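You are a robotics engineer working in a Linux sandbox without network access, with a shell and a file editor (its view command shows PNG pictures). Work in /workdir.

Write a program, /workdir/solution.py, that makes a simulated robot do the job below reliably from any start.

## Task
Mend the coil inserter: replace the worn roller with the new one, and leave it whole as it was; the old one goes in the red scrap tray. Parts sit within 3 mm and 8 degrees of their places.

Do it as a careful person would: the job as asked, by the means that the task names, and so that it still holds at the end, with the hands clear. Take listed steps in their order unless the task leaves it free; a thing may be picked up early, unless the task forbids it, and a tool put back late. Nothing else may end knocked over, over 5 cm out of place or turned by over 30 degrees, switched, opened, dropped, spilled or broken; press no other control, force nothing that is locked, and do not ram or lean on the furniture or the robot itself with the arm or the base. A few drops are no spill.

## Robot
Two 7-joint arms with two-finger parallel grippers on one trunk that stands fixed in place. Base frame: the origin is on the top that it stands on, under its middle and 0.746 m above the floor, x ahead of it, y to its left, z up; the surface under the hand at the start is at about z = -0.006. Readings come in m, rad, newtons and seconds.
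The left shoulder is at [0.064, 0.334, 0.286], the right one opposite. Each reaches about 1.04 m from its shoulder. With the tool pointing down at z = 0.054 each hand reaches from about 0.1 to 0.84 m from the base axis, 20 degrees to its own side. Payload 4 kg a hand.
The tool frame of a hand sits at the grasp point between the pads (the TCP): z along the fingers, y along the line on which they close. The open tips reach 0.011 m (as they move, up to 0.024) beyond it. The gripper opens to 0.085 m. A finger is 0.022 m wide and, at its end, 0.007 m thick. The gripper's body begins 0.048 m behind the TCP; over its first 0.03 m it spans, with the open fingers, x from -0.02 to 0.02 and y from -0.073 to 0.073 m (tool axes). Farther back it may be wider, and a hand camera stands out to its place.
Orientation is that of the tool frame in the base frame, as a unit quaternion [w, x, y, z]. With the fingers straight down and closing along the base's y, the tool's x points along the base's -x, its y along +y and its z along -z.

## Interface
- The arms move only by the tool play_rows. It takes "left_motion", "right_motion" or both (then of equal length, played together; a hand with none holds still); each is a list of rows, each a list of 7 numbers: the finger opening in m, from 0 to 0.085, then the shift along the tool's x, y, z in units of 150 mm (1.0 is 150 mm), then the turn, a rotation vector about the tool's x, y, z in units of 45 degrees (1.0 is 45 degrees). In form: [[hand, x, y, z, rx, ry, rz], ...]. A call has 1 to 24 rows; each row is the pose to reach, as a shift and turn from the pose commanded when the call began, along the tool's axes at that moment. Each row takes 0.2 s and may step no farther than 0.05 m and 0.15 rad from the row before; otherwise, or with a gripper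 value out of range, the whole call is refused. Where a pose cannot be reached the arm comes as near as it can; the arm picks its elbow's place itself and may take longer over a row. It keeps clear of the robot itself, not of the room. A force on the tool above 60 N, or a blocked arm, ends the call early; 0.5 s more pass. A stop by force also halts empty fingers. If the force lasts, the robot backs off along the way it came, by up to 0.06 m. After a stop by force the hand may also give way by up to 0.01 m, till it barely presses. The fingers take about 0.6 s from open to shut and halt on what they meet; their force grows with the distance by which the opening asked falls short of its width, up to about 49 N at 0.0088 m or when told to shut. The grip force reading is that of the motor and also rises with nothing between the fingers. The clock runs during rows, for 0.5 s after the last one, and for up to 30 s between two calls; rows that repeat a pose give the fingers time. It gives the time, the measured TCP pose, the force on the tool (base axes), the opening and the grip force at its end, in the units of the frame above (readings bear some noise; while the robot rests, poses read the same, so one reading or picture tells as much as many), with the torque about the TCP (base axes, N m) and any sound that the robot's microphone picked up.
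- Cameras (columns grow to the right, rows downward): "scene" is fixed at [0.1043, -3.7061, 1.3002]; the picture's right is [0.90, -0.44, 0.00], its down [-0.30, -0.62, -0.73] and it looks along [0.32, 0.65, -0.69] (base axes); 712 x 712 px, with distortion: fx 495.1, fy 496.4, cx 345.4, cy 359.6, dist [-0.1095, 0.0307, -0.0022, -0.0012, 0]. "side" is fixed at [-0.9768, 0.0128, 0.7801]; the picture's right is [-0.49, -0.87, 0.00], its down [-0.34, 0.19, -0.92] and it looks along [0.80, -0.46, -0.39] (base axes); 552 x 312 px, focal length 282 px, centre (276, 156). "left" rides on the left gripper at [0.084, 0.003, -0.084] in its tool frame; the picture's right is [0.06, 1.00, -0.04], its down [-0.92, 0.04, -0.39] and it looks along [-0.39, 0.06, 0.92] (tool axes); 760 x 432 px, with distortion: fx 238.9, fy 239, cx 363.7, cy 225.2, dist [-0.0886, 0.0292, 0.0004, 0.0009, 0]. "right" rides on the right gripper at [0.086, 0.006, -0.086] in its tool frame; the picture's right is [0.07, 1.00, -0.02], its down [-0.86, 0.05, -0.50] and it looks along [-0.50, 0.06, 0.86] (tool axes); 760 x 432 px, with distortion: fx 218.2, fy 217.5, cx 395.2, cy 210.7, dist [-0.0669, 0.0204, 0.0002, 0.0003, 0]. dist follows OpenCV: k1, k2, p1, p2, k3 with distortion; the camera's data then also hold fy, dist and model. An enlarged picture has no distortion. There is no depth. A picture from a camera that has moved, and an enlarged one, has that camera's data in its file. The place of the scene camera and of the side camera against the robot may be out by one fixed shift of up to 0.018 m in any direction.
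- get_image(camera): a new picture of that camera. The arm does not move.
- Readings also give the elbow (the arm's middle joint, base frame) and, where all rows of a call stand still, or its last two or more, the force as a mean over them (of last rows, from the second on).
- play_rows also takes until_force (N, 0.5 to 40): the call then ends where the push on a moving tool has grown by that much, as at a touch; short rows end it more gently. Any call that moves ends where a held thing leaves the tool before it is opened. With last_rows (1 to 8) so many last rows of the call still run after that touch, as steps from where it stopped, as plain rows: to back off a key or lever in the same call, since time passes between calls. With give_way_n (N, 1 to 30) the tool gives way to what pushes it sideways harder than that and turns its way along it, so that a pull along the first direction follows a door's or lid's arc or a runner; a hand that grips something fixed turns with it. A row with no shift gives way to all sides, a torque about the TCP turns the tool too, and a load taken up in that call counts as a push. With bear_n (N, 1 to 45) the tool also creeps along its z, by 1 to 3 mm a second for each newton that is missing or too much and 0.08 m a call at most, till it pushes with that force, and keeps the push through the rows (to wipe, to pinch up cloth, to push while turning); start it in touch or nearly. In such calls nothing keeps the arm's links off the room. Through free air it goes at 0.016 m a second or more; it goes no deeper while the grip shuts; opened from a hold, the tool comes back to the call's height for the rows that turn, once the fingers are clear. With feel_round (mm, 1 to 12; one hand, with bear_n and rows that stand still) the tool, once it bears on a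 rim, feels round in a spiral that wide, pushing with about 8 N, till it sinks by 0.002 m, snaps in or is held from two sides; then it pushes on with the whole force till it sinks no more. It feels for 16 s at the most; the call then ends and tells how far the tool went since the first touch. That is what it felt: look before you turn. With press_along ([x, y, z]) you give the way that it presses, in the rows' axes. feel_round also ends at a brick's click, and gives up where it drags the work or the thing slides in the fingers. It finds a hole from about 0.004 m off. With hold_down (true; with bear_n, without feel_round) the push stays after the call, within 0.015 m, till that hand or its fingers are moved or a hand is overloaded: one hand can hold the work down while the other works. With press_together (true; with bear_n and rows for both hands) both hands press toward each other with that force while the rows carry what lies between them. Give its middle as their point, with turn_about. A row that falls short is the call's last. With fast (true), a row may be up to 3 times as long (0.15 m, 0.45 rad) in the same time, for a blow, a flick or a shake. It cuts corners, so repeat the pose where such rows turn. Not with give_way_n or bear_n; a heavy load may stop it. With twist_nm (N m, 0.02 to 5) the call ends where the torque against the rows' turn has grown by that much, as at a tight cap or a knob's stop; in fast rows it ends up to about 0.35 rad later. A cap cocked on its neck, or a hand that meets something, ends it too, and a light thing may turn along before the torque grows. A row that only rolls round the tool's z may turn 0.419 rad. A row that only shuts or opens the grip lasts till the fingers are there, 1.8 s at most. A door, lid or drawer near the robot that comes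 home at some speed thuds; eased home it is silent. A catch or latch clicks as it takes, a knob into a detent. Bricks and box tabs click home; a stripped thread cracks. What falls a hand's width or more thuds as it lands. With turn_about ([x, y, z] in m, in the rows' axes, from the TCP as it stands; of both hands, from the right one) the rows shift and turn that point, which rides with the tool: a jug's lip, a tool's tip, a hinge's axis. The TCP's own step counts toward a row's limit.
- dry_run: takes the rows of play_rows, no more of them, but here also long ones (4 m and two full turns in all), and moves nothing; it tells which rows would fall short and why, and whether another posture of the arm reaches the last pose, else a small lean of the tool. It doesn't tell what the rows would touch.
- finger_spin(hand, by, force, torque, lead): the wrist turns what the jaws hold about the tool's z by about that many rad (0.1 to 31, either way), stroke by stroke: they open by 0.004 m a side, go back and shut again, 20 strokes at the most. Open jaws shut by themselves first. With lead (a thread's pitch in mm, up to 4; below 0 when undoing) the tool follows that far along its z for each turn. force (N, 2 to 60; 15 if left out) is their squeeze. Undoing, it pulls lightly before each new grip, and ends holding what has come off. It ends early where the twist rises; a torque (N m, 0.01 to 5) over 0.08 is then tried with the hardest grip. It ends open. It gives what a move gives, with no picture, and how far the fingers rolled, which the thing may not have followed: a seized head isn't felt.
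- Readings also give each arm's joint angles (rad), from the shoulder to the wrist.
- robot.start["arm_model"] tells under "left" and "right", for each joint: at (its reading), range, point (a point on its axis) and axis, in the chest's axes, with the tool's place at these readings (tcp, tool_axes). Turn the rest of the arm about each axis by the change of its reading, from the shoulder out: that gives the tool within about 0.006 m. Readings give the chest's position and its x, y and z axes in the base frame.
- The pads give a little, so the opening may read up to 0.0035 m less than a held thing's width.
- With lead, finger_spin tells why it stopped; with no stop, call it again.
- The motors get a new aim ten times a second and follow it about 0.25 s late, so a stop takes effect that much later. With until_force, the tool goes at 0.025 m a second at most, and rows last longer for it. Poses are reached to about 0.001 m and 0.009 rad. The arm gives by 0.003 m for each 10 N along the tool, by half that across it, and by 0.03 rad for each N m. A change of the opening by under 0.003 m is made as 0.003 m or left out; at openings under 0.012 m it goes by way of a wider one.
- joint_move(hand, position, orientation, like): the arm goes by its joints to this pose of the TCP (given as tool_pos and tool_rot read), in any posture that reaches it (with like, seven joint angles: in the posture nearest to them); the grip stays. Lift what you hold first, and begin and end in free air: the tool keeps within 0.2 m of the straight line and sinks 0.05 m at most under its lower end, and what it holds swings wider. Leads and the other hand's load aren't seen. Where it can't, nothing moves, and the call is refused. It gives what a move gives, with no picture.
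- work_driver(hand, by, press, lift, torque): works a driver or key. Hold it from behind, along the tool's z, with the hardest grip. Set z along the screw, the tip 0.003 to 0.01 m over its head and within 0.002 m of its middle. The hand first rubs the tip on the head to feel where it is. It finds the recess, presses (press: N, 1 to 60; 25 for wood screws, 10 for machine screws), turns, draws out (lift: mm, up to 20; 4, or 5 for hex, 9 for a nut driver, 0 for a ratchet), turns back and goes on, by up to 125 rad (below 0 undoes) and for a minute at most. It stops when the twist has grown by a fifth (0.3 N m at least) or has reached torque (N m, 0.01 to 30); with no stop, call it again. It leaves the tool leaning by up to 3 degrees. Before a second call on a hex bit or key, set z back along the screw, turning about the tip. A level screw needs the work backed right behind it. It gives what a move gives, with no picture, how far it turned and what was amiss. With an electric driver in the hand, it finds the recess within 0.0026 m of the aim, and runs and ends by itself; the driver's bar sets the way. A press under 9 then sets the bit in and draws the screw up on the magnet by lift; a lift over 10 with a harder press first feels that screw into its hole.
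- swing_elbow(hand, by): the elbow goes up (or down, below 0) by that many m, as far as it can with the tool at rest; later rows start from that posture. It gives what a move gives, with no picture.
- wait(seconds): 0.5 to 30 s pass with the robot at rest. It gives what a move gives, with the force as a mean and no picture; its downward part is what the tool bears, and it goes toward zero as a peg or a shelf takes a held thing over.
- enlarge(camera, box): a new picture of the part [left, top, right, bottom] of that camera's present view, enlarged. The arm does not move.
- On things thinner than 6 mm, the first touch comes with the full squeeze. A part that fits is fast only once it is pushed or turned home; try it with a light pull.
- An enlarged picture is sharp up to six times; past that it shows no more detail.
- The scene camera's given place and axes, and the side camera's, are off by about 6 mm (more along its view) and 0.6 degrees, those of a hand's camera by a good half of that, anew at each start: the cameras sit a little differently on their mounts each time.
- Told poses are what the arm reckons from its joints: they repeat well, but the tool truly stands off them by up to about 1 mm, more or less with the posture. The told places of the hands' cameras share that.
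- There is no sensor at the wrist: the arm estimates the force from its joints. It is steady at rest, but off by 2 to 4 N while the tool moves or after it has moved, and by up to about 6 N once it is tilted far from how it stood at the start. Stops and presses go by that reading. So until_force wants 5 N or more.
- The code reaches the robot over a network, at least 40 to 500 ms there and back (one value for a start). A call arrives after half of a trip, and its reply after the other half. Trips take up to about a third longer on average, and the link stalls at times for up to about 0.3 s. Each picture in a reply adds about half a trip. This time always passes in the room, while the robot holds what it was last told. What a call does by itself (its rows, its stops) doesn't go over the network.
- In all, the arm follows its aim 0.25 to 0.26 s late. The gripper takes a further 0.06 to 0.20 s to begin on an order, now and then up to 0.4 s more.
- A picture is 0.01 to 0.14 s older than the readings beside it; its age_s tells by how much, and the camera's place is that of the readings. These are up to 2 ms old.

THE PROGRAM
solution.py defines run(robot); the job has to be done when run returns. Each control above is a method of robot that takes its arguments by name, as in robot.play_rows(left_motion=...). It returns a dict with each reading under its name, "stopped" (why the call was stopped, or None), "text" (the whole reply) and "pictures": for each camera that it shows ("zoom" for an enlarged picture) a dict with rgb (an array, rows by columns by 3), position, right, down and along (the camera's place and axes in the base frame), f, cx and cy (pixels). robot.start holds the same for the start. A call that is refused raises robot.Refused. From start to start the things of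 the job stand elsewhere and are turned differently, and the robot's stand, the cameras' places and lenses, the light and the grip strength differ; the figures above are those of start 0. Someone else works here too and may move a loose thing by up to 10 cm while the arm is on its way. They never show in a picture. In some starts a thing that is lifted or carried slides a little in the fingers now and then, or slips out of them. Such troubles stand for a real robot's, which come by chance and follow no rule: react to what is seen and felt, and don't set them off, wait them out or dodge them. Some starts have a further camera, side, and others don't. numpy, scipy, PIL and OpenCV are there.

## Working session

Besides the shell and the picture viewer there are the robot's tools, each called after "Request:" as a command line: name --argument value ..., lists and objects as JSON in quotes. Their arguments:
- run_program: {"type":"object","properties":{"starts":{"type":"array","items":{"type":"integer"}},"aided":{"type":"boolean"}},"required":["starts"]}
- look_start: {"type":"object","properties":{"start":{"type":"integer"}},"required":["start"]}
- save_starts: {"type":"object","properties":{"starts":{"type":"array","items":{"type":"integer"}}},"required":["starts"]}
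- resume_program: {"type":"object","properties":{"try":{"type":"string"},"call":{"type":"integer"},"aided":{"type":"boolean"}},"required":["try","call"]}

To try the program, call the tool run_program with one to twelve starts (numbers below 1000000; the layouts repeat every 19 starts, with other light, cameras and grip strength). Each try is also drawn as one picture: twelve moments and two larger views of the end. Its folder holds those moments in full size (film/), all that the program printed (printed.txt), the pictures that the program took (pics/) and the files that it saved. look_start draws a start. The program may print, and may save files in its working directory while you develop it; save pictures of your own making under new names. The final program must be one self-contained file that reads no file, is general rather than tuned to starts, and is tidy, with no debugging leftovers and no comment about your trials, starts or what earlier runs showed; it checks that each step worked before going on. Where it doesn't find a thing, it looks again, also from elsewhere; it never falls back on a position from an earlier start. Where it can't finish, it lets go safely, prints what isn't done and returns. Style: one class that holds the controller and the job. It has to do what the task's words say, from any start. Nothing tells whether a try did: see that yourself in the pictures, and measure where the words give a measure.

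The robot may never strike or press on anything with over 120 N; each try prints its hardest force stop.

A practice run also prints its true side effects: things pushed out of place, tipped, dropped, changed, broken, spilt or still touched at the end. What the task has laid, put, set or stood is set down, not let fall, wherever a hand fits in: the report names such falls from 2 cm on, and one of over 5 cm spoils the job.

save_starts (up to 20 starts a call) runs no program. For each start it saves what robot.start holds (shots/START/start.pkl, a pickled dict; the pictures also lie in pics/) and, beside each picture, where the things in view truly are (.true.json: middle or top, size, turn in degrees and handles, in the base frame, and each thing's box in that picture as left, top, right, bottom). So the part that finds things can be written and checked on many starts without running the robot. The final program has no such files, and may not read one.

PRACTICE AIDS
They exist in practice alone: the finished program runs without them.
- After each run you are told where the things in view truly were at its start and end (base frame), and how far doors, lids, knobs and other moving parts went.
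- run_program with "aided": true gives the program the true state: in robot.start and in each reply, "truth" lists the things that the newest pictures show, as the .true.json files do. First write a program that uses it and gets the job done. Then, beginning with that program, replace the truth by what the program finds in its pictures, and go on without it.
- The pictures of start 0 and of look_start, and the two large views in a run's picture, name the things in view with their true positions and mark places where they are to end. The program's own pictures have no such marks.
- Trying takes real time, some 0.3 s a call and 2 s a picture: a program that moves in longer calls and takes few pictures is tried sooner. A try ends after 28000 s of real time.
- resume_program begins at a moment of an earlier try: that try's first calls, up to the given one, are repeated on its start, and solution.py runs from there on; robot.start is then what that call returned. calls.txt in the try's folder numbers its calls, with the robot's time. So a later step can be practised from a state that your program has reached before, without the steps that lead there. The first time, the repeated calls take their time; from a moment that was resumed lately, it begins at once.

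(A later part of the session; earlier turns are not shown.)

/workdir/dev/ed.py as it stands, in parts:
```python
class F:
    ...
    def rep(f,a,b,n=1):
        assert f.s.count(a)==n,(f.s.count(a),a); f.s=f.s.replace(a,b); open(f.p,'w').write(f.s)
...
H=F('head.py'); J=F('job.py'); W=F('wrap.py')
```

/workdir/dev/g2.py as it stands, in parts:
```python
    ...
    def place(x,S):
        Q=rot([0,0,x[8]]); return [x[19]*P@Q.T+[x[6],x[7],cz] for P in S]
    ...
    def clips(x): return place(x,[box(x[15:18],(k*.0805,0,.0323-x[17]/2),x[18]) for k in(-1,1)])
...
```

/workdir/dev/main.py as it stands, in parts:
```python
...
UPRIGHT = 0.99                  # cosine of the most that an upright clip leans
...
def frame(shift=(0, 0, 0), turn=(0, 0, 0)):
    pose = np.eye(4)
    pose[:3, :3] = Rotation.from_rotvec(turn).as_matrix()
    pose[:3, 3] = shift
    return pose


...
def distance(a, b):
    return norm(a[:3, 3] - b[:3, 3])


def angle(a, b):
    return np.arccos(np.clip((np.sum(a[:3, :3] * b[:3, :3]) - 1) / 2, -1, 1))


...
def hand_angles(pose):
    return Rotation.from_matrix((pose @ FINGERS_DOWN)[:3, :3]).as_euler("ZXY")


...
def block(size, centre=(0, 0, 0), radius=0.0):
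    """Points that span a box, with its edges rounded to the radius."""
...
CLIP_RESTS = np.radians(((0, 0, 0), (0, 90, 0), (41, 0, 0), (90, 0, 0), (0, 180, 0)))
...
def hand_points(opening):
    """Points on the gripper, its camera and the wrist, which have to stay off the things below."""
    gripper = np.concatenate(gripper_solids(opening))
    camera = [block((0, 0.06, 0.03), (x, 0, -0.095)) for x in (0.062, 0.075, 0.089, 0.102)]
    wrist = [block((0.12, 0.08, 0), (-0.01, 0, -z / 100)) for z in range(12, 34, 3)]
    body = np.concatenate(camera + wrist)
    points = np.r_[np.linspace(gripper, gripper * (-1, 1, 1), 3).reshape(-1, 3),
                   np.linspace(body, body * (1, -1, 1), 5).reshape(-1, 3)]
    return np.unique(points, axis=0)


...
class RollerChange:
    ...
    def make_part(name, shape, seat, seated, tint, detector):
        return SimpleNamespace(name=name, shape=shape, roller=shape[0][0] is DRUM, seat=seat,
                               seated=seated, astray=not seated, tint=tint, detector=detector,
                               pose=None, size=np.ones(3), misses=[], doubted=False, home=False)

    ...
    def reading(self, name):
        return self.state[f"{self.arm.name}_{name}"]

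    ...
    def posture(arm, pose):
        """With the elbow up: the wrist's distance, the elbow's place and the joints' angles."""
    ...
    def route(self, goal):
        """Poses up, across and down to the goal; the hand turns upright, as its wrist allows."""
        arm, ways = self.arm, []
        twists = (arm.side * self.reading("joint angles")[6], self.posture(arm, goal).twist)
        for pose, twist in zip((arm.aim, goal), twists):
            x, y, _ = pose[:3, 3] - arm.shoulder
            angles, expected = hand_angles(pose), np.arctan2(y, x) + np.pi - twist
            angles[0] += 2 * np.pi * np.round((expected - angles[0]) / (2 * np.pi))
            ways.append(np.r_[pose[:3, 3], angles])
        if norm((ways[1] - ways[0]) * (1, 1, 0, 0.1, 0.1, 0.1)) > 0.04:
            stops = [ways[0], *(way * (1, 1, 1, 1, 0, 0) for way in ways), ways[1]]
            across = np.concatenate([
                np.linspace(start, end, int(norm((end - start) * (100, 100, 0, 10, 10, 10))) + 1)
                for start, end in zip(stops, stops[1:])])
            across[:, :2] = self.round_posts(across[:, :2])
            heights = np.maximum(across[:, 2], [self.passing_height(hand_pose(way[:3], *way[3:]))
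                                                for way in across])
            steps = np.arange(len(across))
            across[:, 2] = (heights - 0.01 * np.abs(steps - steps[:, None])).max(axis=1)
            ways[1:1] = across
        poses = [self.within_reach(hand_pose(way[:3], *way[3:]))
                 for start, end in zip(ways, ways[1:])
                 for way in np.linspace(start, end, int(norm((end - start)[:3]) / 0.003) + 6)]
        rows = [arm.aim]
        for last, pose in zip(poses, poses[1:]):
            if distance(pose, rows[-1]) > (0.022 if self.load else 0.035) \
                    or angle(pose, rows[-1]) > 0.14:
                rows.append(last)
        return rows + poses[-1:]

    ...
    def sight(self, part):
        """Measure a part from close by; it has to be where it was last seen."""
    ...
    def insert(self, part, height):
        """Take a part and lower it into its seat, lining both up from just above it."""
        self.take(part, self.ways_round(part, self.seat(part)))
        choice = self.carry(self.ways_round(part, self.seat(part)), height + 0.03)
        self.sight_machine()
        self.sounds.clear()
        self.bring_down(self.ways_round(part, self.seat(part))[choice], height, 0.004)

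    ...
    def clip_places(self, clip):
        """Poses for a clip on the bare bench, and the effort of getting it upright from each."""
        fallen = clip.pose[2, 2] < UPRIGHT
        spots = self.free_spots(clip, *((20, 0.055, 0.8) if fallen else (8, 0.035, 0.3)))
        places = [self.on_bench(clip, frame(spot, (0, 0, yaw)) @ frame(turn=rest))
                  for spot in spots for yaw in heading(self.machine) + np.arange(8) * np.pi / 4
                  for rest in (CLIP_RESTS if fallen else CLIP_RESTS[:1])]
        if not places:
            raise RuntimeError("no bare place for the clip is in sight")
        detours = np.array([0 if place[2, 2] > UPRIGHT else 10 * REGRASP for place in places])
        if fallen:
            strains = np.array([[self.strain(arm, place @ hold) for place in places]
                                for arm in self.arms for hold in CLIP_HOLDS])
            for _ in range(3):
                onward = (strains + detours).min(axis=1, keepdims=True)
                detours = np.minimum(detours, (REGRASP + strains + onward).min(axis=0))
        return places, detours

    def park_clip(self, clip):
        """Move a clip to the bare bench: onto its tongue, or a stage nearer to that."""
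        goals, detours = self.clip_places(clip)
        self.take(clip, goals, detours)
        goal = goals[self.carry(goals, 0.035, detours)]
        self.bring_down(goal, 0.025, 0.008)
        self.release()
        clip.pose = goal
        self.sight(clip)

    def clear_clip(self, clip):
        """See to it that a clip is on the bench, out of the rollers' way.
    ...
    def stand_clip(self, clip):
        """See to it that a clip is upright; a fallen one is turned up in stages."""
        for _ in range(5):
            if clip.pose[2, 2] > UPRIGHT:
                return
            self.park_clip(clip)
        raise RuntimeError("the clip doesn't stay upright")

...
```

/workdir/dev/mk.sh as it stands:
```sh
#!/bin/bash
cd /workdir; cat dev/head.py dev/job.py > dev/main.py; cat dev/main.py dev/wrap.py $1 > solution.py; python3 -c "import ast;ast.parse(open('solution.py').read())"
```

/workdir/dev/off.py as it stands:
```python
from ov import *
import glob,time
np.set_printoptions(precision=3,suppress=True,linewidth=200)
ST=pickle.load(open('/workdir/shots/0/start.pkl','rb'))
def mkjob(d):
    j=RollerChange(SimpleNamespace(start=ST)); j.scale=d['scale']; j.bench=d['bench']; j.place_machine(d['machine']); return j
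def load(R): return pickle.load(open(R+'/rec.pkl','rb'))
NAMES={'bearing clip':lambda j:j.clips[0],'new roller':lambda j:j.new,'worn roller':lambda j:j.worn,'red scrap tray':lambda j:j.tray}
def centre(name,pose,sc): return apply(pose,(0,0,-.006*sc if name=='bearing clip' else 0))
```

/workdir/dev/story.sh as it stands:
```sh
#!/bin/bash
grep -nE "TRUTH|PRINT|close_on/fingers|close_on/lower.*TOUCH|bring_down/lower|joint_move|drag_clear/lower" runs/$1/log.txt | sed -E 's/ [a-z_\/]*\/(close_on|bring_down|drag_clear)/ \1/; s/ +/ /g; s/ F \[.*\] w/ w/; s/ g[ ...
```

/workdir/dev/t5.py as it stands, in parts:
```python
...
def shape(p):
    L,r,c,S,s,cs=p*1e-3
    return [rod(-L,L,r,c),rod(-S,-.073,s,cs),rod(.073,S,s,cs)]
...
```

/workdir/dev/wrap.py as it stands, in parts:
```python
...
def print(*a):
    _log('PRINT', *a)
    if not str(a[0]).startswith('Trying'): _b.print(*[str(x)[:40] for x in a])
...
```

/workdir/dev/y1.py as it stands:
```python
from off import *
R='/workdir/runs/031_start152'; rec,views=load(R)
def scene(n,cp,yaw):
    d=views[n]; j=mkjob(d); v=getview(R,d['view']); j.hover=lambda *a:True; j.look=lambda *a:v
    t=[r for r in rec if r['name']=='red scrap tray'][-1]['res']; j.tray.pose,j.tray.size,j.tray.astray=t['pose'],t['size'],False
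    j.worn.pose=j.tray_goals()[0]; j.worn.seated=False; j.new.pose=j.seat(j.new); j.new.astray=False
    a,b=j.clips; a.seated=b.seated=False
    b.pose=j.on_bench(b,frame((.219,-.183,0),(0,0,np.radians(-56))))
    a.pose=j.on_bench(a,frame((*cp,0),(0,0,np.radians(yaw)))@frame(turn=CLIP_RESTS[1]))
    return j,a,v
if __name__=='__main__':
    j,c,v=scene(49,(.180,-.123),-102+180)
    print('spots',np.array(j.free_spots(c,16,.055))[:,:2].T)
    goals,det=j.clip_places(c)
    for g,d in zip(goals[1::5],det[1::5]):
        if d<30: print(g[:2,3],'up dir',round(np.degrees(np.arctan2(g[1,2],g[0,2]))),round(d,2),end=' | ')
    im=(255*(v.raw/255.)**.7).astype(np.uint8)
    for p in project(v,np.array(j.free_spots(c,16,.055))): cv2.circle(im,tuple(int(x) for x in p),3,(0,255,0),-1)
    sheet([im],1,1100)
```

```bash
cd /workdir; grep -n "" runs/032_start190/log.txt | sed -n '778,787p;894,900p;958,964p;1196,1202p' | sed -E 's/refit_clip.stand_clip.park_clip.//' | cut -c1-260
```

```text
778:273 443s take/switch_to/stand_by/travel  r [0.1367, -0.5466, 0.3669] [-160    0    0] F [ 0 -1  1] w 0.0852 g0 j3,7 0.8 0.9 dq 1.5,-0.3,0.8,0.0,0.4,0.1,-0.7 
779:274 446s take/switch_to/stand_by/travel swing_elbow r [0.1367, -0.5465, 0.3669] [-160    0    0] F [ 0 -2  1] w 0.0852 g0 j3,7 0.2 1.5 dq 0.3,0.0,0.2,-0.0,0.0,-0.0,-0.1 
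780:275 451s take/travel  l [0.1325, -0.1163, 0.1004] [33  0 45] F [0 0 0] w 0.0424 g0 j3,7 -0.9 1.8 dq -0.6,0.2,-0.9,-0.0,0.9,-0.4,-0.8 
781:276 454s take/travel swing_elbow l [0.1326, -0.1161, 0.1001] [33  0 45] F [ 2 -1 -1] w 0.0424 g0 j3,7 -0.1 2.5 dq -0.1,0.0,-0.1,-0.0,0.1,-0.0,-0.0 
782:    fit 543 pic 90 fit_part bearing clip sup 0.96 vis 1.00 [ 0.1197 -0.1243  0.0047] moved [1.2 0.5 1.7] 0.5deg  ERR [ 1.  -0.4  3.7]
783:278 455s take/close_on/travel  l [0.1335, -0.1151, 0.0547] [33  0 45] F [0 0 0] w 0.0424 g0 j3,7 -0.1 2.6 dq -0.1,0.0,-0.1,0.0,0.1,-0.1,-0.0 
784:279 457s take/close_on/lower  l [0.1335, -0.1156, 0.0338] [33  0 45] F [-1 -1 -2] w 0.0424 g0 j3,7 -0.1 2.7 dq -0.1,0.0,-0.1,-0.0,0.1,-0.1,-0.0 {'stopped': 'TOUCH'}
785:280 458s take/close_on/lower  l [0.1331, -0.116, 0.0323] [33  0 44] F [ 0 -2  0] w 0.0424 g0 j3,7 -0.1 2.7 dq -0.1,0.0,-0.1,-0.0,0.1,-0.1,-0.1 {'stopped': 'TOUCH'}
786:PRINT Trying again: something is in the way of the bearing clip
787:281 461s back_off/rise  l [0.1341, -0.115, 0.1599] [33  0 45] F [ 1 -1 -1] w 0.0424 g0 j3,7 -0.1 2.4 dq -0.1,0.0,-0.1,-0.0,0.0,-0.0,-0.0 
894:350 597s take/switch_to/stand_by/travel swing_elbow r [0.1369, -0.5457, 0.3671] [-160    0    0] F [-1 -1  1] w 0.0852 g0 j3,7 0.6 1.3 dq 0.8,-0.1,0.6,0.0,0.1,0.0,-0.2 
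895:351 601s take/travel  l [0.1342, -0.1145, 0.1001] [33  0 45] F [-1 -1 -2] w 0.0424 g0 j3,7 -0.4 2.4 dq -0.3,0.0,-0.4,-0.0,0.2,-0.2,-0.2 
896:    fit 589 pic 109 fit_part bearing clip sup 0.99 vis 1.00 [ 0.1199 -0.1235  0.0037] moved [0.5 0.4 0.7] 4.9deg  ERR [ 1.2 -0.6  3.2]
897:353 602s take/close_on/travel  l [0.1341, -0.1132, 0.0542] [33  0 45] F [1 0 0] w 0.0424 g0 j3,7 -0.4 2.5 dq -0.3,0.1,-0.4,-0.0,0.3,-0.2,-0.2 
898:354 604s take/close_on/lower  l [0.1342, -0.1142, 0.0354] [33  0 45] F [0 0 0] w 0.0424 g0 j3,7 -0.4 2.5 dq -0.3,0.1,-0.4,-0.0,0.3,-0.3,-0.2 {'stopped': 'TOUCH'}
899:355 605s take/close_on/lower  l [0.1337, -0.1141, 0.0345] [33  0 45] F [ 1  0 -1] w 0.0424 g0 j3,7 -0.4 2.5 dq -0.3,0.1,-0.4,-0.0,0.3,-0.3,-0.2 {'stopped': 'TOUCH'}
900:PRINT Trying again: something is in the way of the bearing clip
958:409 714s take/travel  l [0.1705, -0.1743, 0.0995] [34  0 45] F [ 2 -1 -1] w 0.0424 g0 j3,7 -0.4 2.1 dq -0.3,0.1,-0.4,-0.0,0.3,-0.2,-0.2 
959:    fit 600 pic 123 fit_part bearing clip sup 0.90 vis 1.00 [ 0.1576 -0.1844  0.0047] moved [ 0.8 -0.2  1.7] 0.3deg  ERR [0.9 0.5 3.7]
960:411 715s take/close_on/travel  l [0.1707, -0.1745, 0.0547] [34  0 45] F [ 1  0 -1] w 0.0424 g0 j3,7 -0.5 2.2 dq -0.3,0.1,-0.5,-0.0,0.4,-0.2,-0.3 
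961:412 716s take/close_on/travel swing_elbow l [0.1707, -0.1746, 0.0551] [34  0 45] F [ 1  0 -1] w 0.0424 g0 j3,7 -0.2 2.4 dq -0.1,0.0,-0.2,-0.0,0.1,-0.1,-0.1 
962:413 718s take/close_on/lower  l [0.1702, -0.1754, 0.0344] [34  0 45] F [ 1 -1  0] w 0.0424 g0 j3,7 -0.2 2.4 dq -0.2,0.0,-0.2,-0.0,0.2,-0.1,-0.1 {'stopped': 'TOUCH'}
963:414 720s take/close_on/lower  l [0.1678, -0.1765, 0.0312] [34  0 44] F [ 1  1 -1] w 0.0424 g0 j3,7 -0.2 2.4 dq -0.2,0.0,-0.2,-0.0,0.2,-0.1,-0.1 {'stopped': 'TOUCH'}
964:PRINT Trying again: something is in the way of the bearing clip
1196:628 1120s take/travel  l [0.133, -0.1137, 0.0997] [33  0 45] F [1 0 0] w 0.0424 g0 j3,7 -0.4 2.4 dq -0.3,0.1,-0.4,-0.0,0.3,-0.2,-0.2 
1197:    fit 643 pic 177 fit_part bearing clip sup 0.99 vis 1.00 [ 0.1199 -0.1237  0.0038] moved [0.6 0.3 0.8] 4.7deg  ERR [ 1.2 -0.8  3.3]
1198:630 1122s take/close_on/travel  l [0.1338, -0.1137, 0.0549] [34  0 45] F [ 0  0 -1] w 0.0424 g0 j3,7 -0.5 2.4 dq -0.3,0.1,-0.5,-0.0,0.4,-0.3,-0.3 
1199:631 1123s take/close_on/travel swing_elbow l [0.1338, -0.1136, 0.0551] [34  0 45] F [ 1  0 -1] w 0.0424 g0 j3,7 -0.2 2.6 dq -0.2,0.0,-0.2,-0.0,0.1,-0.1,-0.1 
1200:632 1126s take/close_on/lower  l [0.1338, -0.1141, 0.0198] [34  0 45] F [-1  0 -1] w 0.0424 g0 j3,7 -0.2 2.7 dq -0.2,0.0,-0.2,-0.0,0.2,-0.2,-0.1 
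1201:633 1127s take/close_on/fingers  l [0.1338, -0.1141, 0.02] [34  0 45] F [-1  0 -1] w 0.0336 g41 j3,7 -0.2 2.7 dq -0.2,0.0,-0.2,-0.0,0.2,-0.2,-0.1 
1202:      INHAND bearing clip [ 3.3  0.4 30.1] 37.0 90
```

```bash
cd /workdir; sed -n '276,282p' runs/032_start190/calls.txt | cut -c1-200; cat > solution.py <<'EOF'
import numpy as np
from scipy.spatial.transform import Rotation
def run(robot):
    s = robot.start
    R = Rotation.from_quat(np.roll(s['left_tool_rot'], -1)).as_matrix()
    for k in range(14):
        d = R.T @ np.array((0, 0, -0.016 if k == 0 else -0.0015)) / .15
        s = robot.play_rows(left_motion=[[0.0424, *d, 0, 0, 0]] * 3)
        print(s['left_tool_pos'], s['left_wrist_force'], s['left_ft_torque'], s['left_elbow'], s['stopped'])
        if np.linalg.norm(s['left_wrist_force']) > 20: break
    robot.get_image(camera='left'); robot.get_image(camera='right'); robot.enlarge(camera='scene', box=[40, 40, 240, 240])
EOF
```

```text
276 453.8 s swing_elbow
277 453.8 s enlarge
278 454.9 s play_rows
279 456.8 s play_rows
280 457.9 s play_rows
281 461.1 s play_rows
282 465.3 s play_rows
```

Request:
resume_program --try "032_start190" --call 278 --aided true

```text
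start 190: the program ran to its end; ended at 472 s after 17 calls; force stops 0; side effects: the hand isn't clear of bearing clip0; picture: runs/033_start190/film.png
truly, at the start (base frame, m): new roller middle [0.176, -0.231, 0.011], turned 147.0 degrees; bearing clip middle [0.248, -0.077, 0.074], turned -57.0 degrees; bearing clip middle [0.335, -0.21, 0.074], turned -57.0 degrees; worn roller middle [0.291, -0.143, 0.055], turned -57.0 degrees; scrap tray top [0.365, -0.34, -0.002], turned -49.0 degrees; roller leaflet middle [0.437, 0.075, 0.119], turned -61.0 degrees; red scrap tray middle [0.365, -0.34, 0.007], turned -49.0 degrees; banded greyboard pack middle [0.752, -0.454, 0.021], turned -67.0 degrees
truly, at the end (base frame, m): new roller middle [0.291, -0.144, 0.055], turned 123.0 degrees; bearing clip middle [0.114, -0.127, 0.001], turned -147.0 degrees; bearing clip middle [0.335, -0.21, 0.074], turned -55.0 degrees; worn roller middle [0.369, -0.341, 0.014], turned -139.0 degrees; scrap tray top [0.365, -0.34, -0.002], turned -49.0 degrees; yellow binding disc middle [0.013, 0.122, 0.012], turned 33.0 degrees; blue binding disc middle [0.044, 0.143, 0.012], turned 33.0 degrees; red binding disc middle [0.075, 0.163, 0.012], turned 33.0 degrees; green binding disc middle [0.106, 0.183, 0.012], turned 33.0 degrees; red scrap tray middle [0.365, -0.34, 0.007], turned -49.0 degrees; roller leaflet middle [0.437, 0.075, 0.119], turned -61.0 degrees
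[0.1334, -0.1154, 0.0385] [0.5, -0.1, -0.9] [-0.08, 0.35, 0.05] [0.287, 0.099, 0.5549] None
[0.1335, -0.1154, 0.0373] [0.1, -0.2, -2.0] [-0.2, 0.38, 0.1] [0.2879, 0.0991, 0.554] None
[0.1336, -0.1156, 0.0359] [1.2, 0.9, -3.0] [-0.37, 0.49, 0.13] [0.2889, 0.0979, 0.5532] None
[0.1336, -0.1156, 0.0348] [0.4, 0.4, -1.9] [-0.26, 0.3, 0.13] [0.289, 0.098, 0.5518] None
[0.1335, -0.1158, 0.0337] [0.3, -0.1, 0.9] [-0.02, 0.06, 0.09] [0.2879, 0.0972, 0.5519] None
[0.1334, -0.1162, 0.0327] [-0.5, 0.0, 1.9] [0.0, -0.05, 0.17] [0.2869, 0.096, 0.5521] None
[0.1333, -0.1159, 0.0318] [-0.9, -0.5, 4.1] [0.08, -0.26, 0.1] [0.286, 0.0959, 0.5529] None
[0.1332, -0.1159, 0.0313] [-1.1, -0.6, 4.9] [0.12, -0.35, 0.1] [0.2848, 0.0949, 0.5527] None
[0.1328, -0.1165, 0.0303] [-1.2, -0.9, 6.2] [0.23, -0.44, 0.1] [0.2848, 0.0949, 0.5527] None
[0.132, -0.1167, 0.029] [-1.7, -1.1, 7.4] [0.27, -0.61, 0.14] [0.2842, 0.0941, 0.552] None
[0.1321, -0.1167, 0.0285] [-3.1, -1.1, 8.9] [0.3, -0.82, 0.21] [0.2839, 0.0938, 0.5527] None
[0.1326, -0.1168, 0.028] [-3.6, -1.6, 11.1] [0.47, -1.0, 0.19] [0.2829, 0.093, 0.5531] None
[0.1319, -0.1172, 0.0264] [-2.8, -2.1, 13.8] [0.62, -1.12, 0.08] [0.282, 0.0921, 0.5532] None
[0.1317, -0.1177, 0.0256] [-3.8, -2.3, 14.0] [0.7, -1.22, 0.1] [0.282, 0.0921, 0.5532] None
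```

```bash
cd /workdir; ls runs/033_start190/pics; python3 - <<'EOF'
import cv2,glob,numpy as np
f=sorted(glob.glob('runs/033_start190/pics/*.png'))
print(f)
ims=[cv2.imread(x) for x in f[-3:]]
ims.append(cv2.imread('start0/pics/000_side.png'))
ims=[cv2.resize(i,(int(i.shape[1]*432/i.shape[0]),432)) for i in ims]
W=max(ims[0].shape[1]+ims[1].shape[1], ims[2].shape[1]+ims[3].shape[1])
rows=[np.hstack(ims[:2]),np.hstack(ims[2:])]
rows=[np.pad(r,((0,0),(0,W-r.shape[1]),(0,0))) for r in rows]
cv2.imwrite('pics/v1.png',np.vstack(rows))
import pickle
s=pickle.load(open(sorted(glob.glob('shots/*/start.pkl'))[0],'rb'))
print(s['arm_model']['right']['range'], s['arm_model']['left']['range'])
EOF
```

```text
336_left.json
336_left.png
337_right.json
337_right.png
338_zoom.json
338_zoom.png
['runs/033_start190/pics/336_left.png', 'runs/033_start190/pics/337_right.png', 'runs/033_start190/pics/338_zoom.png']
[[-3.05433, 3.05433], [-2.19911, 2.19911], [-3.05433, 3.05433], [0.03491, 2.53073], [-3.05433, 3.05433], [-2.04204, 2.04204], [-3.05433, 3.05433]] [[-3.05433, 3.05433], [-2.19911, 2.19911], [-3.05433, 3.05433], [0.03491, 2.53073], [-3.05433, 3.05433], [-2.04204, 2.04204], [-3.05433, 3.05433]]
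```

View /workdir/pics/v1.png

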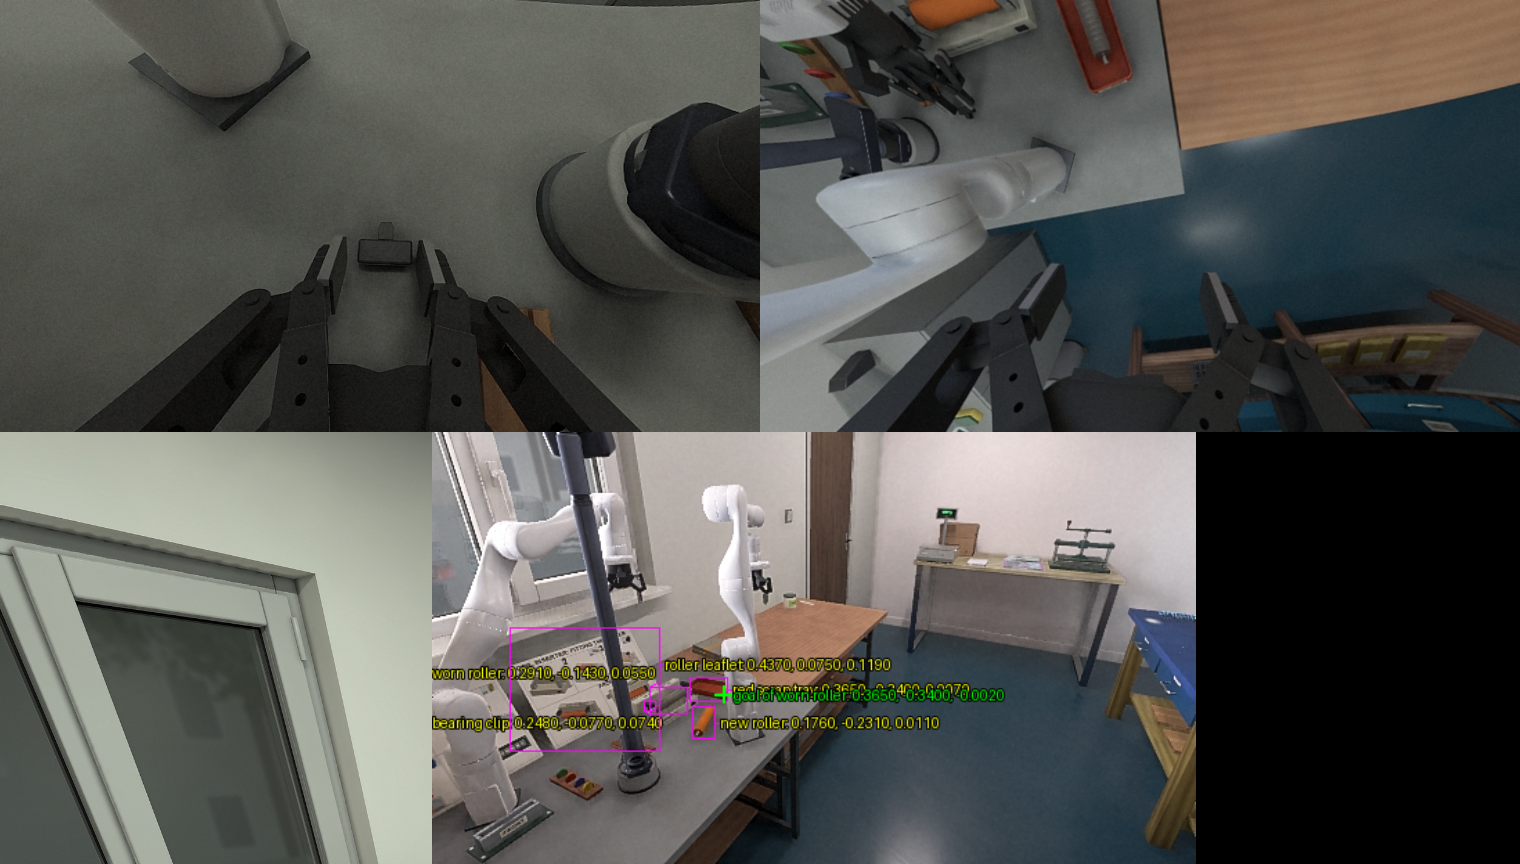

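```bash
cd /workdir; grep -n "" runs/032_start162/log.txt | sed -n '722,760p' | grep -v " fit " | sed -E 's/refit_clip.(stand_clip.park_clip.)?//; s/ +/ /g' | cut -c1-250
```

```text
732:230 413s clip_places/free_spots/bare_bench/hover/travel r [0.2138, -0.152, 0.2254] [-30 0 0] F [ 1 1 -1] w 0.0847 g0 j3,7 -2.0 1.7 dq -1.9,0.2,-2.0,-0.0,0.1,-0.0,-0.1 
733:232 421s take/switch_to/stand_by/travel r [0.1426, -0.5397, 0.3648] [-160 0 0] F [ 2 1 -1] w 0.0847 g0 j3,7 -2.2 0.6 dq -1.3,0.9,-2.2,-0.0,0.5,0.2,-0.9 
734:233 423s take/switch_to/stand_by/travel swing_elbow r [0.1434, -0.5393, 0.3642] [-160 0 0] F [1 1 1] w 0.0847 g0 j3,7 -2.2 1.1 dq -1.8,0.6,-2.2,-0.0,0.3,0.1,-0.5 
735:234 427s take/travel l [-0.0199, 0.1156, 0.1627] [87 0 0] F [1 1 0] w 0.0433 g0 j3,7 -0.6 -0.4 dq -0.6,0.0,-0.6,-0.0,0.1,-0.0,-0.1 {'left hand out of reach, approached as far as the arm can': "row 13 (row 13: the arm would meet the robot's body; 
736:235 428s take/travel/arrive l [-0.0195, 0.1153, 0.1628] [87 0 0] F [ 1 1 -1] w 0.0433 g0 j3,7 -0.6 -0.4 dq -0.6,0.0,-0.6,-0.0,0.1,-0.0,-0.1 
737:236 429s take/travel/retrace l [-0.0209, 0.1145, 0.1628] [87 0 0] F [1 2 0] w 0.0433 g0 j3,7 -0.6 -0.4 dq -0.5,0.0,-0.6,-0.0,0.1,-0.0,-0.1 {'left hand out of reach, approached as far as the arm can': "row 3 (row 3: the arm would meet the robot's 
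738:PRINT Trying again: the arm fell short of its goal
739:237 430s back_off/rise l [-0.0207, 0.1145, 0.1636] [87 0 0] F [1 3 0] w 0.0433 g0 j3,7 -0.6 -0.4 dq -0.6,0.0,-0.6,-0.0,0.1,-0.0,-0.1 
740:238 433s clip_places/free_spots/bare_bench/hover/travel l [0.2147, -0.1509, 0.2257] [120 0 0] F [-1 3 1] w 0.0851 g0 j3,7 -0.1 -0.3 dq -0.1,-0.0,-0.1,0.0,0.1,-0.0,-0.1 
741:240 441s take/travel l [-0.102, -0.0738, 0.1609] [11 0 0] F [-1 0 2] w 0.0355 g0 j3,7 -0.7 0.6 dq -0.4,0.1,-0.7,0.0,0.4,0.1,-0.4 {'left hand out of reach, approached as far as the arm can': "row 15 (row 15: the arm would meet the robot's body; sh
742:241 442s take/travel/arrive l [-0.1021, -0.074, 0.1613] [11 0 0] F [-1 0 2] w 0.0355 g0 j3,7 -0.7 0.6 dq -0.4,0.1,-0.7,0.0,0.4,0.1,-0.4 
743:242 446s take/travel/retrace l [0.2137, -0.1516, 0.2261] [120 0 0] F [-1 1 2] w 0.0355 g0 j3,7 -0.2 -0.3 dq -0.1,0.0,-0.2,0.0,0.1,-0.0,-0.1 
744:PRINT Trying again: the arm fell short of its goal
745:243 447s back_off/rise l [0.2133, -0.1517, 0.2276] [120 0 0] F [-1 1 1] w 0.0355 g0 j3,7 -0.2 -0.3 dq -0.1,0.0,-0.2,0.0,0.1,-0.0,-0.1 
746:244 448s clip_places/free_spots/bare_bench/hover/travel l [0.2135, -0.1517, 0.2257] [120 0 0] F [-1 0 0] w 0.0851 g0 j3,7 -0.2 -0.3 dq -0.1,0.0,-0.2,0.0,0.1,-0.0,-0.1 
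747:246 455s take/switch_to/stand_by/travel l [0.2726, 0.2588, 0.3663] [70 0 0] F [-1 1 2] w 0.0851 g0 j3,7 0.1 1.6 dq 0.2,-0.0,0.1,0.0,0.0,0.0,-0.0 
748:247 459s take/travel r [-0.0891, -0.4662, 0.2599] [-95 0 0] F [ 2 -1 -1] w 0.0352 g0 j3,7 -2.5 2.0 dq -0.7,1.4,-2.5,-0.0,0.7,0.9,4.3 {'right hand out of reach, approached as far as the arm can': 'row 13 (row 13: joint 1, 6 at its end (1 is at the
749:248 460s take/travel/arrive r [-0.0887, -0.4664, 0.2602] [-95 0 0] F [ 2 -1 -1] w 0.0352 g0 j3,7 -2.5 2.0 dq -0.7,1.4,-2.5,-0.0,0.7,0.9,4.4 
750:249 464s take/travel/retrace r [0.1417, -0.5395, 0.3662] [-160 0 0] F [ 1 0 -2] w 0.0352 g0 j3,7 -2.2 0.8 dq -1.5,0.7,-2.2,-0.0,0.4,0.1,-0.7 
751:250 464s take/travel/untangle/rise r [0.1415, -0.5394, 0.3668] [-160 0 0] F [ 1 0 -1] w 0.0352 g0 j3,7 -2.2 0.8 dq -1.5,0.7,-2.2,-0.0,0.4,0.1,-0.7 
752:251 471s take/travel/untangle joint_move r [0.1414, -0.5392, 0.3666] [-160 0 0] F [ 1 0 -1] w 0.0352 g0 j3,7 0.0 1.6 dq 0.0,-0.0,0.0,0.0,-0.0,0.0,-0.0 
753:PRINT Trying again: the arm fell short of its goal
754:252 472s back_off/rise r [0.1414, -0.5393, 0.3676] [-160 0 0] F [ 1 0 -1] w 0.0352 g0 j3,7 0.0 1.6 dq 0.0,-0.0,0.0,0.0,-0.0,0.0,-0.0 
755:253 476s clip_places/free_spots/bare_bench/hover/travel r [0.2138, -0.151, 0.2269] [-30 0 0] F [1 0 0] w 0.0851 g0 j3,7 -1.0 1.9 dq -1.2,-0.0,-1.0,-0.0,-0.1,0.0,0.2 
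756:255 484s take/switch_to/stand_by/travel r [0.1412, -0.5389, 0.3658] [-160 0 0] F [ 1 1 -1] w 0.0851 g0 j3,7 0.1 1.5 dq 0.1,-0.0,0.1,0.0,0.0,0.0,-0.0 
757:256 488s take/travel l [-0.0195, 0.115, 0.1639] [88 0 0] F [0 2 1] w 0.0429 g0 j3,7 -0.8 -0.4 dq -0.7,0.0,-0.8,-0.0,0.1,0.0,-0.1 {'left hand out of reach, approached as far as the arm can': "row 13 (row 13: the arm would meet the robot's body; sh
758:257 489s take/travel/arrive l [-0.0194, 0.115, 0.1638] [88 0 0] F [1 2 1] w 0.0429 g0 j3,7 -0.8 -0.4 dq -0.7,0.0,-0.8,-0.0,0.1,-0.0,-0.1 
759:258 490s take/travel/retrace l [-0.0203, 0.1151, 0.1639] [88 0 0] F [1 1 1] w 0.0429 g0 j3,7 -0.8 -0.4 dq -0.7,0.0,-0.8,-0.0,0.1,-0.0,-0.1 {'left hand out of reach, approached as far as the arm can': "row 3 (row 3: the arm would meet the robot's 
760:PRINT Trying again: the arm fell short of its goal
```

```bash
cd /workdir/dev; cat ed.py; cat y3.py | head -60; cat > /tmp/e.py <<'EOF'
from ed import *
H.rep('''    wrist = [block((0.12, 0.08, 0), (-0.01, 0, -z / 100)) for z in range(12, 34, 3)]
    body = np.concatenate(camera + wrist)
''','''    neck = [block((0.1, 0.08, 0), (0, 0, -0.105))]
    wrist = [block((0.12, 0.08, 0), (-0.01, 0, -z / 100)) for z in range(12, 34, 3)]
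    body = np.concatenate(camera + neck + wrist)
''')
J.rep('''        arm, ways = self.arm, []
        twists = (arm.side * self.reading("joint angles")[6], self.posture(arm, goal).twist)
        for pose, twist in zip((arm.aim, goal), twists):
            x, y, _ = pose[:3, 3] - arm.shoulder
            angles, expected = hand_angles(pose), np.arctan2(y, x) + np.pi - twist
            angles[0] += 2 * np.pi * np.round((expected - angles[0]) / (2 * np.pi))
            ways.append(np.r_[pose[:3, 3], angles])
        if norm((ways[1] - ways[0]) * (1, 1, 0, 0.1, 0.1, 0.1)) > 0.04:
            stops = [ways[0], *(way * (1, 1, 1, 1, 0, 0) for way in ways), ways[1]]
''','''        arm, ways, azimuths = self.arm, [], []
        twists = (arm.side * self.reading("joint angles")[6], self.posture(arm, goal).twist)
        for pose, twist in zip((arm.aim, goal), twists):
            x, y, _ = pose[:3, 3] - arm.shoulder
            azimuths.append(np.arctan2(y, x))
            angles, expected = hand_angles(pose), azimuths[-1] + np.pi - twist
            angles[0] += 2 * np.pi * np.round((expected - angles[0]) / (2 * np.pi))
            ways.append(np.r_[pose[:3, 3], angles])
        if norm((ways[1] - ways[0]) * (1, 1, 0, 0.1, 0.1, 0.1)) > 0.04:
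            stops = [ways[0], *(way * (1, 1, 1, 1, 0, 0) for way in ways), ways[1]]
            if np.ptp(azimuths) > 2.8:
                ahead = arm.shoulder[:2] + (0.2, 0)
                stops.insert(2, np.r_[ahead, np.mean(stops[1:3], axis=0)[2:]])
''')
J.rep('''pose=None, size=np.ones(3), misses=[], doubted=False, home=False)''','''pose=None, size=np.ones(3), misses=[], stages=[], doubted=False,
                               home=False)''')
J.rep('''        """Poses for a clip on the bare bench, and the effort of getting it upright from each."""
''','''        """Poses for a clip on the bare bench, and the effort of getting it upright from each.

        A stage on the way is not tried twice.
        """
''')
J.rep('''                  for rest in (CLIP_RESTS if fallen else CLIP_RESTS[:1])]
''','''                  for rest in (CLIP_RESTS if fallen else CLIP_RESTS[:1])]
        places = [place for place in places if place[2, 2] > UPRIGHT or not any(
            distance(place, stage) < 0.025 and angle(place, stage) < 0.2 for stage in clip.stages)]
''')
J.rep('''        clip.pose = goal
        self.sight(clip)
''','''        clip.pose = goal
        clip.stages.append(goal)
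        self.sight(clip)
''')
J.rep('''            if clip.pose[2, 2] > UPRIGHT:
                return
''','''            if clip.pose[2, 2] > UPRIGHT:
                clip.stages.clear()
                return
''')
EOF
PYTHONPATH=. python3 /tmp/e.py
```

```text
class F:
    def __init__(f,p): f.p='/workdir/dev/'+p; f.s=open(f.p).read()
    def rep(f,a,b,n=1):
        assert f.s.count(a)==n,(f.s.count(a),a); f.s=f.s.replace(a,b); open(f.p,'w').write(f.s)
    def between(f,a,b,new):
        i=f.s.index(a); j=f.s.index(b,i); f.s=f.s[:i]+new+f.s[j:]; open(f.p,'w').write(f.s)
H=F('head.py'); J=F('job.py'); W=F('wrap.py')
from y1 import *
import warnings; warnings.simplefilter('ignore')
for n,cp,yaw in ((49,(.180,-.123),78),(43,(.122,-.095),96),(91,(.12,-.103),213),(85,(.238,-.245),213)):
    j,c,v=scene(n,cp,yaw); p0=c.pose
    bb=j.bare_bench(c); j.bare_bench=lambda c:bb
    print('spots',*['%.0f,%.0f'%(s[0]*100,s[1]*100) for s in j.free_spots(c,20,.055,.8)])
    for st in range(5):
        if c.pose[2,2]>.99: goals,det=j.ways_round(c,j.seat(c)),0
        else: goals,det=j.clip_places(c)
        arm,g,w=j.plan_grasp(c,goals,det); ih=inv(g)@c.pose
        up=c.pose[2,2]>.99
        c.pose=goals[np.argmin(j.efforts(arm,c,ih,goals)+det)]; e=c.pose@inv(ih)
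        print('  ',arm.name,'%.3f'%w,g[:2,3],np.degrees(hand_angles(g)).round(),'%.1f'%j.strain(arm,g,w+.009),'->',e[:2,3],np.degrees(hand_angles(e)).round(),'%.1f'%j.strain(arm,e))
        if up: break
```

```bash
cd /workdir; dev/mk.sh; cd dev; cat y1.py | head -40; time python3 y3.py
```

```text
from off import *
R='/workdir/runs/031_start152'; rec,views=load(R)
def scene(n,cp,yaw):
    d=views[n]; j=mkjob(d); v=getview(R,d['view']); j.hover=lambda *a:True; j.look=lambda *a:v
    t=[r for r in rec if r['name']=='red scrap tray'][-1]['res']; j.tray.pose,j.tray.size,j.tray.astray=t['pose'],t['size'],False
    j.worn.pose=j.tray_goals()[0]; j.worn.seated=False; j.new.pose=j.seat(j.new); j.new.astray=False
    a,b=j.clips; a.seated=b.seated=False
    b.pose=j.on_bench(b,frame((.219,-.183,0),(0,0,np.radians(-56))))
    a.pose=j.on_bench(a,frame((*cp,0),(0,0,np.radians(yaw)))@frame(turn=CLIP_RESTS[1]))
    return j,a,v
if __name__=='__main__':
    j,c,v=scene(49,(.180,-.123),-102+180)
    print('spots',np.array(j.free_spots(c,16,.055))[:,:2].T)
    goals,det=j.clip_places(c)
    for g,d in zip(goals[1::5],det[1::5]):
        if d<30: print(g[:2,3],'up dir',round(np.degrees(np.arctan2(g[1,2],g[0,2]))),round(d,2),end=' | ')
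    im=(255*(v.raw/255.)**.7).astype(np.uint8)
    for p in project(v,np.array(j.free_spots(c,16,.055))): cv2.circle(im,tuple(int(x) for x in p),3,(0,255,0),-1)
    sheet([im],1,1100)
spots 16,-12 14,-18 22,-26 18,-22 26,-22 12,-12 18,-10 12,-18 18,-14 22,-28 12,-10 26,-24 16,-20 20,-24 12,-16 18,-12 12,-14 24,-26 16,-18 14,-10
   left 0.033 [ 0.18  -0.123] [78.  0. -0.] 0.0 -> [ 0.119 -0.163] [-12.   0.  -0.] 0.4
   left 0.033 [ 0.136 -0.167] [-12.   0.  45.] 1.2 -> [ 0.136 -0.187] [168.   0. -45.] 0.9
   left 0.033 [ 0.119 -0.183] [168.   0.  -0.] 0.8 -> [ 0.248 -0.077] [123.   0.  -0.] 0.0
spots 12,-12 12,-18 18,-12 24,-24 18,-22 22,-28 16,-16 16,-10 26,-22 12,-10 16,-20 20,-24 12,-16 18,-10 26,-24 18,-14 22,-26 12,-14 14,-18 14,-10
   left 0.033 [ 0.122 -0.095] [96.  0. -0.] 0.0 -> [ 0.119 -0.163] [-12.   0.  -0.] 0.4
   left 0.033 [ 0.136 -0.167] [-12.   0.  45.] 1.2 -> [ 0.136 -0.187] [168.   0. -45.] 0.9
   left 0.033 [ 0.119 -0.183] [168.   0.  -0.] 0.8 -> [ 0.248 -0.077] [123.   0.  -0.] 0.0
spots 14,-12 12,-18 22,-26 18,-22 26,-22 18,-12 12,-12 14,-18 22,-28 18,-10 26,-24 16,-16 12,-10 20,-24 16,-20 18,-14 12,-16 24,-24 16,-10 12,-14
   left 0.033 [ 0.12  -0.103] [33.  0. -0.] 0.0 -> [ 0.119 -0.163] [168.   0.  -0.] 0.4
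   left 0.033 [ 0.136 -0.167] [-12.   0.  45.] 1.2 -> [ 0.136 -0.187] [168.   0. -45.] 0.9
   left 0.033 [ 0.119 -0.183] [168.   0.  -0.] 0.8 -> [ 0.248 -0.077] [123.   0.  -0.] 0.0
spots 22,-26 14,-18 16,-12 26,-22 18,-22 12,-12 12,-18 18,-14 22,-28 26,-24 18,-10 12,-10 20,-24 16,-20 12,-16 18,-12 24,-24 12,-14 16,-18 14,-10
   left 0.033 [ 0.238 -0.245] [-147.    0.   -0.] 0.1 -> [ 0.119 -0.163] [-12.   0.  -0.] 0.4
   left 0.033 [ 0.136 -0.167] [-12.   0.  45.] 1.2 -> [ 0.136 -0.187] [168.   0. -45.] 0.9
   left 0.033 [ 0.119 -0.183] [168.   0.  -0.] 0.8 -> [ 0.248 -0.077] [123.   0.  -0.] 0.0
real	0m37.556s
user	0m37.680s
sys	0m0.125s
```

```bash
cd /workdir; python3 - <<'EOF'
import pickle,glob
s=pickle.load(open('shots/0/start.pkl','rb'))
open('dev/res.py','w').write('''
ARM_MODEL = %r
_run = run
def _hook(job):
    fm = job.find_machine
    def find_machine():
        job.clips[LOST].seated = False; job.clips[LOST].astray = True
        fm(); job.clips[LOST].pose = frame(NEAR)
    job.find_machine = find_machine
    job.run()
def run(robot):
    class R:
        Refused = robot.Refused
        def __getattr__(s, k): return getattr(robot, k)
    r = R(); r.start = dict(robot.start); r.start.setdefault('arm_model', ARM_MODEL)
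    r.start['pictures'] = {n: robot.get_image(camera=n)['pictures'][n] for n in ('left', 'right')}
    _run(r)
''' % s['arm_model'])
EOF
(cat dev/res.py; echo "LOST = 0; NEAR = (0.2, -0.08, 0.1)") > /tmp/hook.py; dev/mk.sh /tmp/hook.py
```

```text
(no output)
```

Request:
resume_program --try "032_start171" --call 48 --aided true

```text
start 171: the program ran to its end; ended at 762 s after 374 calls; force stops 0; side effects: none; picture: runs/034_start171/film.png
truly, at the start (base frame, m): new roller middle [0.176, -0.231, 0.011], turned 147.0 degrees; bearing clip middle [0.248, -0.077, 0.074], turned -57.0 degrees; bearing clip middle [0.335, -0.21, 0.074], turned -57.0 degrees; worn roller middle [0.291, -0.143, 0.055], turned -57.0 degrees; scrap tray top [0.365, -0.34, -0.002], turned -49.0 degrees; roller leaflet middle [0.437, 0.075, 0.119], turned -61.0 degrees; red scrap tray middle [0.365, -0.34, 0.007], turned -49.0 degrees; banded greyboard pack middle [0.752, -0.453, 0.021], turned -67.0 degrees; banded greyboard pack middle [0.751, -0.45, 0.003], turned -64.0 degrees; window handle middle [0.566, 0.186, 0.73], turned to 0.0 degrees (shut 0.0, open 90.0)
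truly, at the end (base frame, m): new roller middle [0.291, -0.144, 0.055], turned 123.0 degrees; bearing clip middle [0.248, -0.077, 0.074], turned -56.0 degrees; bearing clip middle [0.335, -0.21, 0.074], turned -58.0 degrees; worn roller middle [0.363, -0.336, 0.014], turned -139.0 degrees; scrap tray top [0.365, -0.34, -0.002], turned -49.0 degrees; disc binding leaflet middle [0.214, 0.452, 0.119], turned -57.0 degrees; roller leaflet middle [0.437, 0.075, 0.119], turned -61.0 degrees; green binding disc middle [0.106, 0.184, 0.012], turned 33.0 degrees; red binding disc middle [0.075, 0.163, 0.012], turned 33.0 degrees; blue binding disc middle [0.044, 0.143, 0.012], turned 33.0 degrees
truly, parts that move: window handle turns from 0 (shut) to 90 (open) degrees: 0 at the start, 0 to 0 on the way, 0 at the end
The new roller is in, both clips are hom
```

```bash
cd /workdir; dev/story.sh 034_start171 1 | cut -c1-120 | head -70; grep -n "out of reach\|'right '" runs/034_start171/log.txt | sed -E 's/refit_clip.(stand_clip.park_clip.)?//; s/ +/ /g; s/hand out of reach, approached as far as the arm can//' | cut -c1-250 | head
```

```text
2: TRUTH new roller [0.176, -0.231, 0.011] 147.0 0
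3: TRUTH clip [-0.058, -0.156, 0.001] 93.0 90
4: TRUTH clip [0.335, -0.21, 0.074] -57.0 0
5: TRUTH worn roller [0.291, -0.143, 0.055] -57.0 0
8: TRUTH red scrap tray [0.365, -0.34, 0.007] -49.0 0
171:48 close_on/fingers l [0.3346, -0.209, 0.099] [124 0 0] w 0.0336
180:55 bring_down/lower l [0.3007, -0.2833, 0.0315] [124 0 0] w 0.0336
184: TRUTH clip [0.301, -0.284, 0.007] -56.0 0
190:64 close_on/fingers l [0.2914, -0.1424, 0.0714] [124 0 0] w 0.0336
270:73 bring_down/lower l [0.3648, -0.3368, 0.0319] [41 -12 0] w 0.0333
278: TRUTH worn roller [0.363, -0.336, 0.014] -139.0 34
299:89 close_on/fingers l [0.1788, -0.2248, 0.0288] [148 24 0] w 0.0333
337:PRINT the new roller has slipped out of the fingers
343: TRUTH new roller [0.166, -0.246, 0.011] 148.0 80
443:112 close_on/fingers l [0.1689, -0.2407, 0.0277] [148 24 0] w 0.0333
557:120 bring_down/lower l [0.2909, -0.143, 0.0748] [124 0 0] w 0.0333
561: TRUTH new roller [0.291, -0.144, 0.055] 123.0 101
573:129 close_on/fingers l [0.2996, -0.2844, 0.0325] [124 0 0] w 0.0336
585:137 bring_down/lower l [0.3349, -0.2099, 0.1012] [122 0 0] w 0.0336
615:168 close_on/fingers l [-0.0357, -0.1554, 0.0184] [3 0 54] w 0.0259
627:177 bring_down/lower l [0.1631, -0.1005, 0.0385] [123 0 -37] w 0.0157
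628:178 bring_down/lower l [0.1634, -0.1008, 0.0384] [123 0 -37] w 0.0157
632: TRUTH clip [0.148, -0.083, 0.011] -61.0 90
646:196 close_on/fingers l [0.1581, -0.0772, 0.0306] [29 0 18] w 0.0147
656:203 bring_down/lower l [0.2075, -0.1622, 0.0282] [-12 0 -31] w 0.0147
660: TRUTH clip [0.214, -0.164, 0.006] -102.0 40
661: TRUTH clip [0.335, -0.21, 0.074] -58.0 0
672:218 close_on/fingers l [0.2204, -0.1663, 0.0304] [168 0 -11] w 0.0147
682:225 bring_down/lower l [0.2092, -0.162, 0.0462] [169 0 30] w 0.0147
683:226 bring_down/lower l [0.2083, -0.1618, 0.0461] [169 0 30] w 0.0147
684:PRINT the clip doesn't come to rest where it should
687:PRINT the clip has slipped out of the fingers
692: TRUTH clip [0.167, -0.439, 0.001] 8.0 90
979:261 close_on/fingers r [0.1698, -0.4394, 0.0206] [-171 0 -27] w 0.0336
990:269 bring_down/lower r [0.1253, -0.0994, 0.0207] [-146 0 -27] w 0.0336
994: TRUTH clip [0.123, -0.101, 0.001] 34.0 90
1003:282 close_on/fingers l [0.1206, -0.1049, 0.0209] [-146 0 0] w 0.0336
1015:291 bring_down/lower l [0.121, -0.1056, 0.0207] [78 0 0] w 0.0336
1019: TRUTH clip [0.12, -0.109, 0.001] -102.0 90
1020: TRUTH clip [0.335, -0.21, 0.074] -58.0 0
1031:306 close_on/fingers l [0.1227, -0.1029, 0.021] [79 0 0] w 0.0336
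1041:313 bring_down/lower l [0.2197, -0.1625, 0.0211] [169 0 -1] w 0.0336
1045: TRUTH clip [0.226, -0.164, 0.001] -12.0 90
1056:328 close_on/fingers l [0.206, -0.1576, 0.0191] [-11 0 -45] w 0.0336
1067:336 bring_down/lower l [0.1388, -0.1669, 0.0285] [-12 0 46] w 0.0336
1071: TRUTH clip [0.121, -0.163, 0.007] -11.0 0
1079:347 close_on/fingers l [0.1224, -0.163, 0.032] [168 0 0] w 0.0336
1091:355 bring_down/lower l [0.2489, -0.0779, 0.1009] [123 0 0] w 0.0336
1095: TRUTH clip [0.248, -0.077, 0.076] -56.0 0
1096: TRUTH clip [0.335, -0.21, 0.074] -58.0 0
1109:PRINT The new roller is in, both clips are home and the worn roller is in the tray.
```

```bash
cd /workdir; dev/mk.sh; cp dev/main.py dev/main_v8.py
```

```text
(no output)
```

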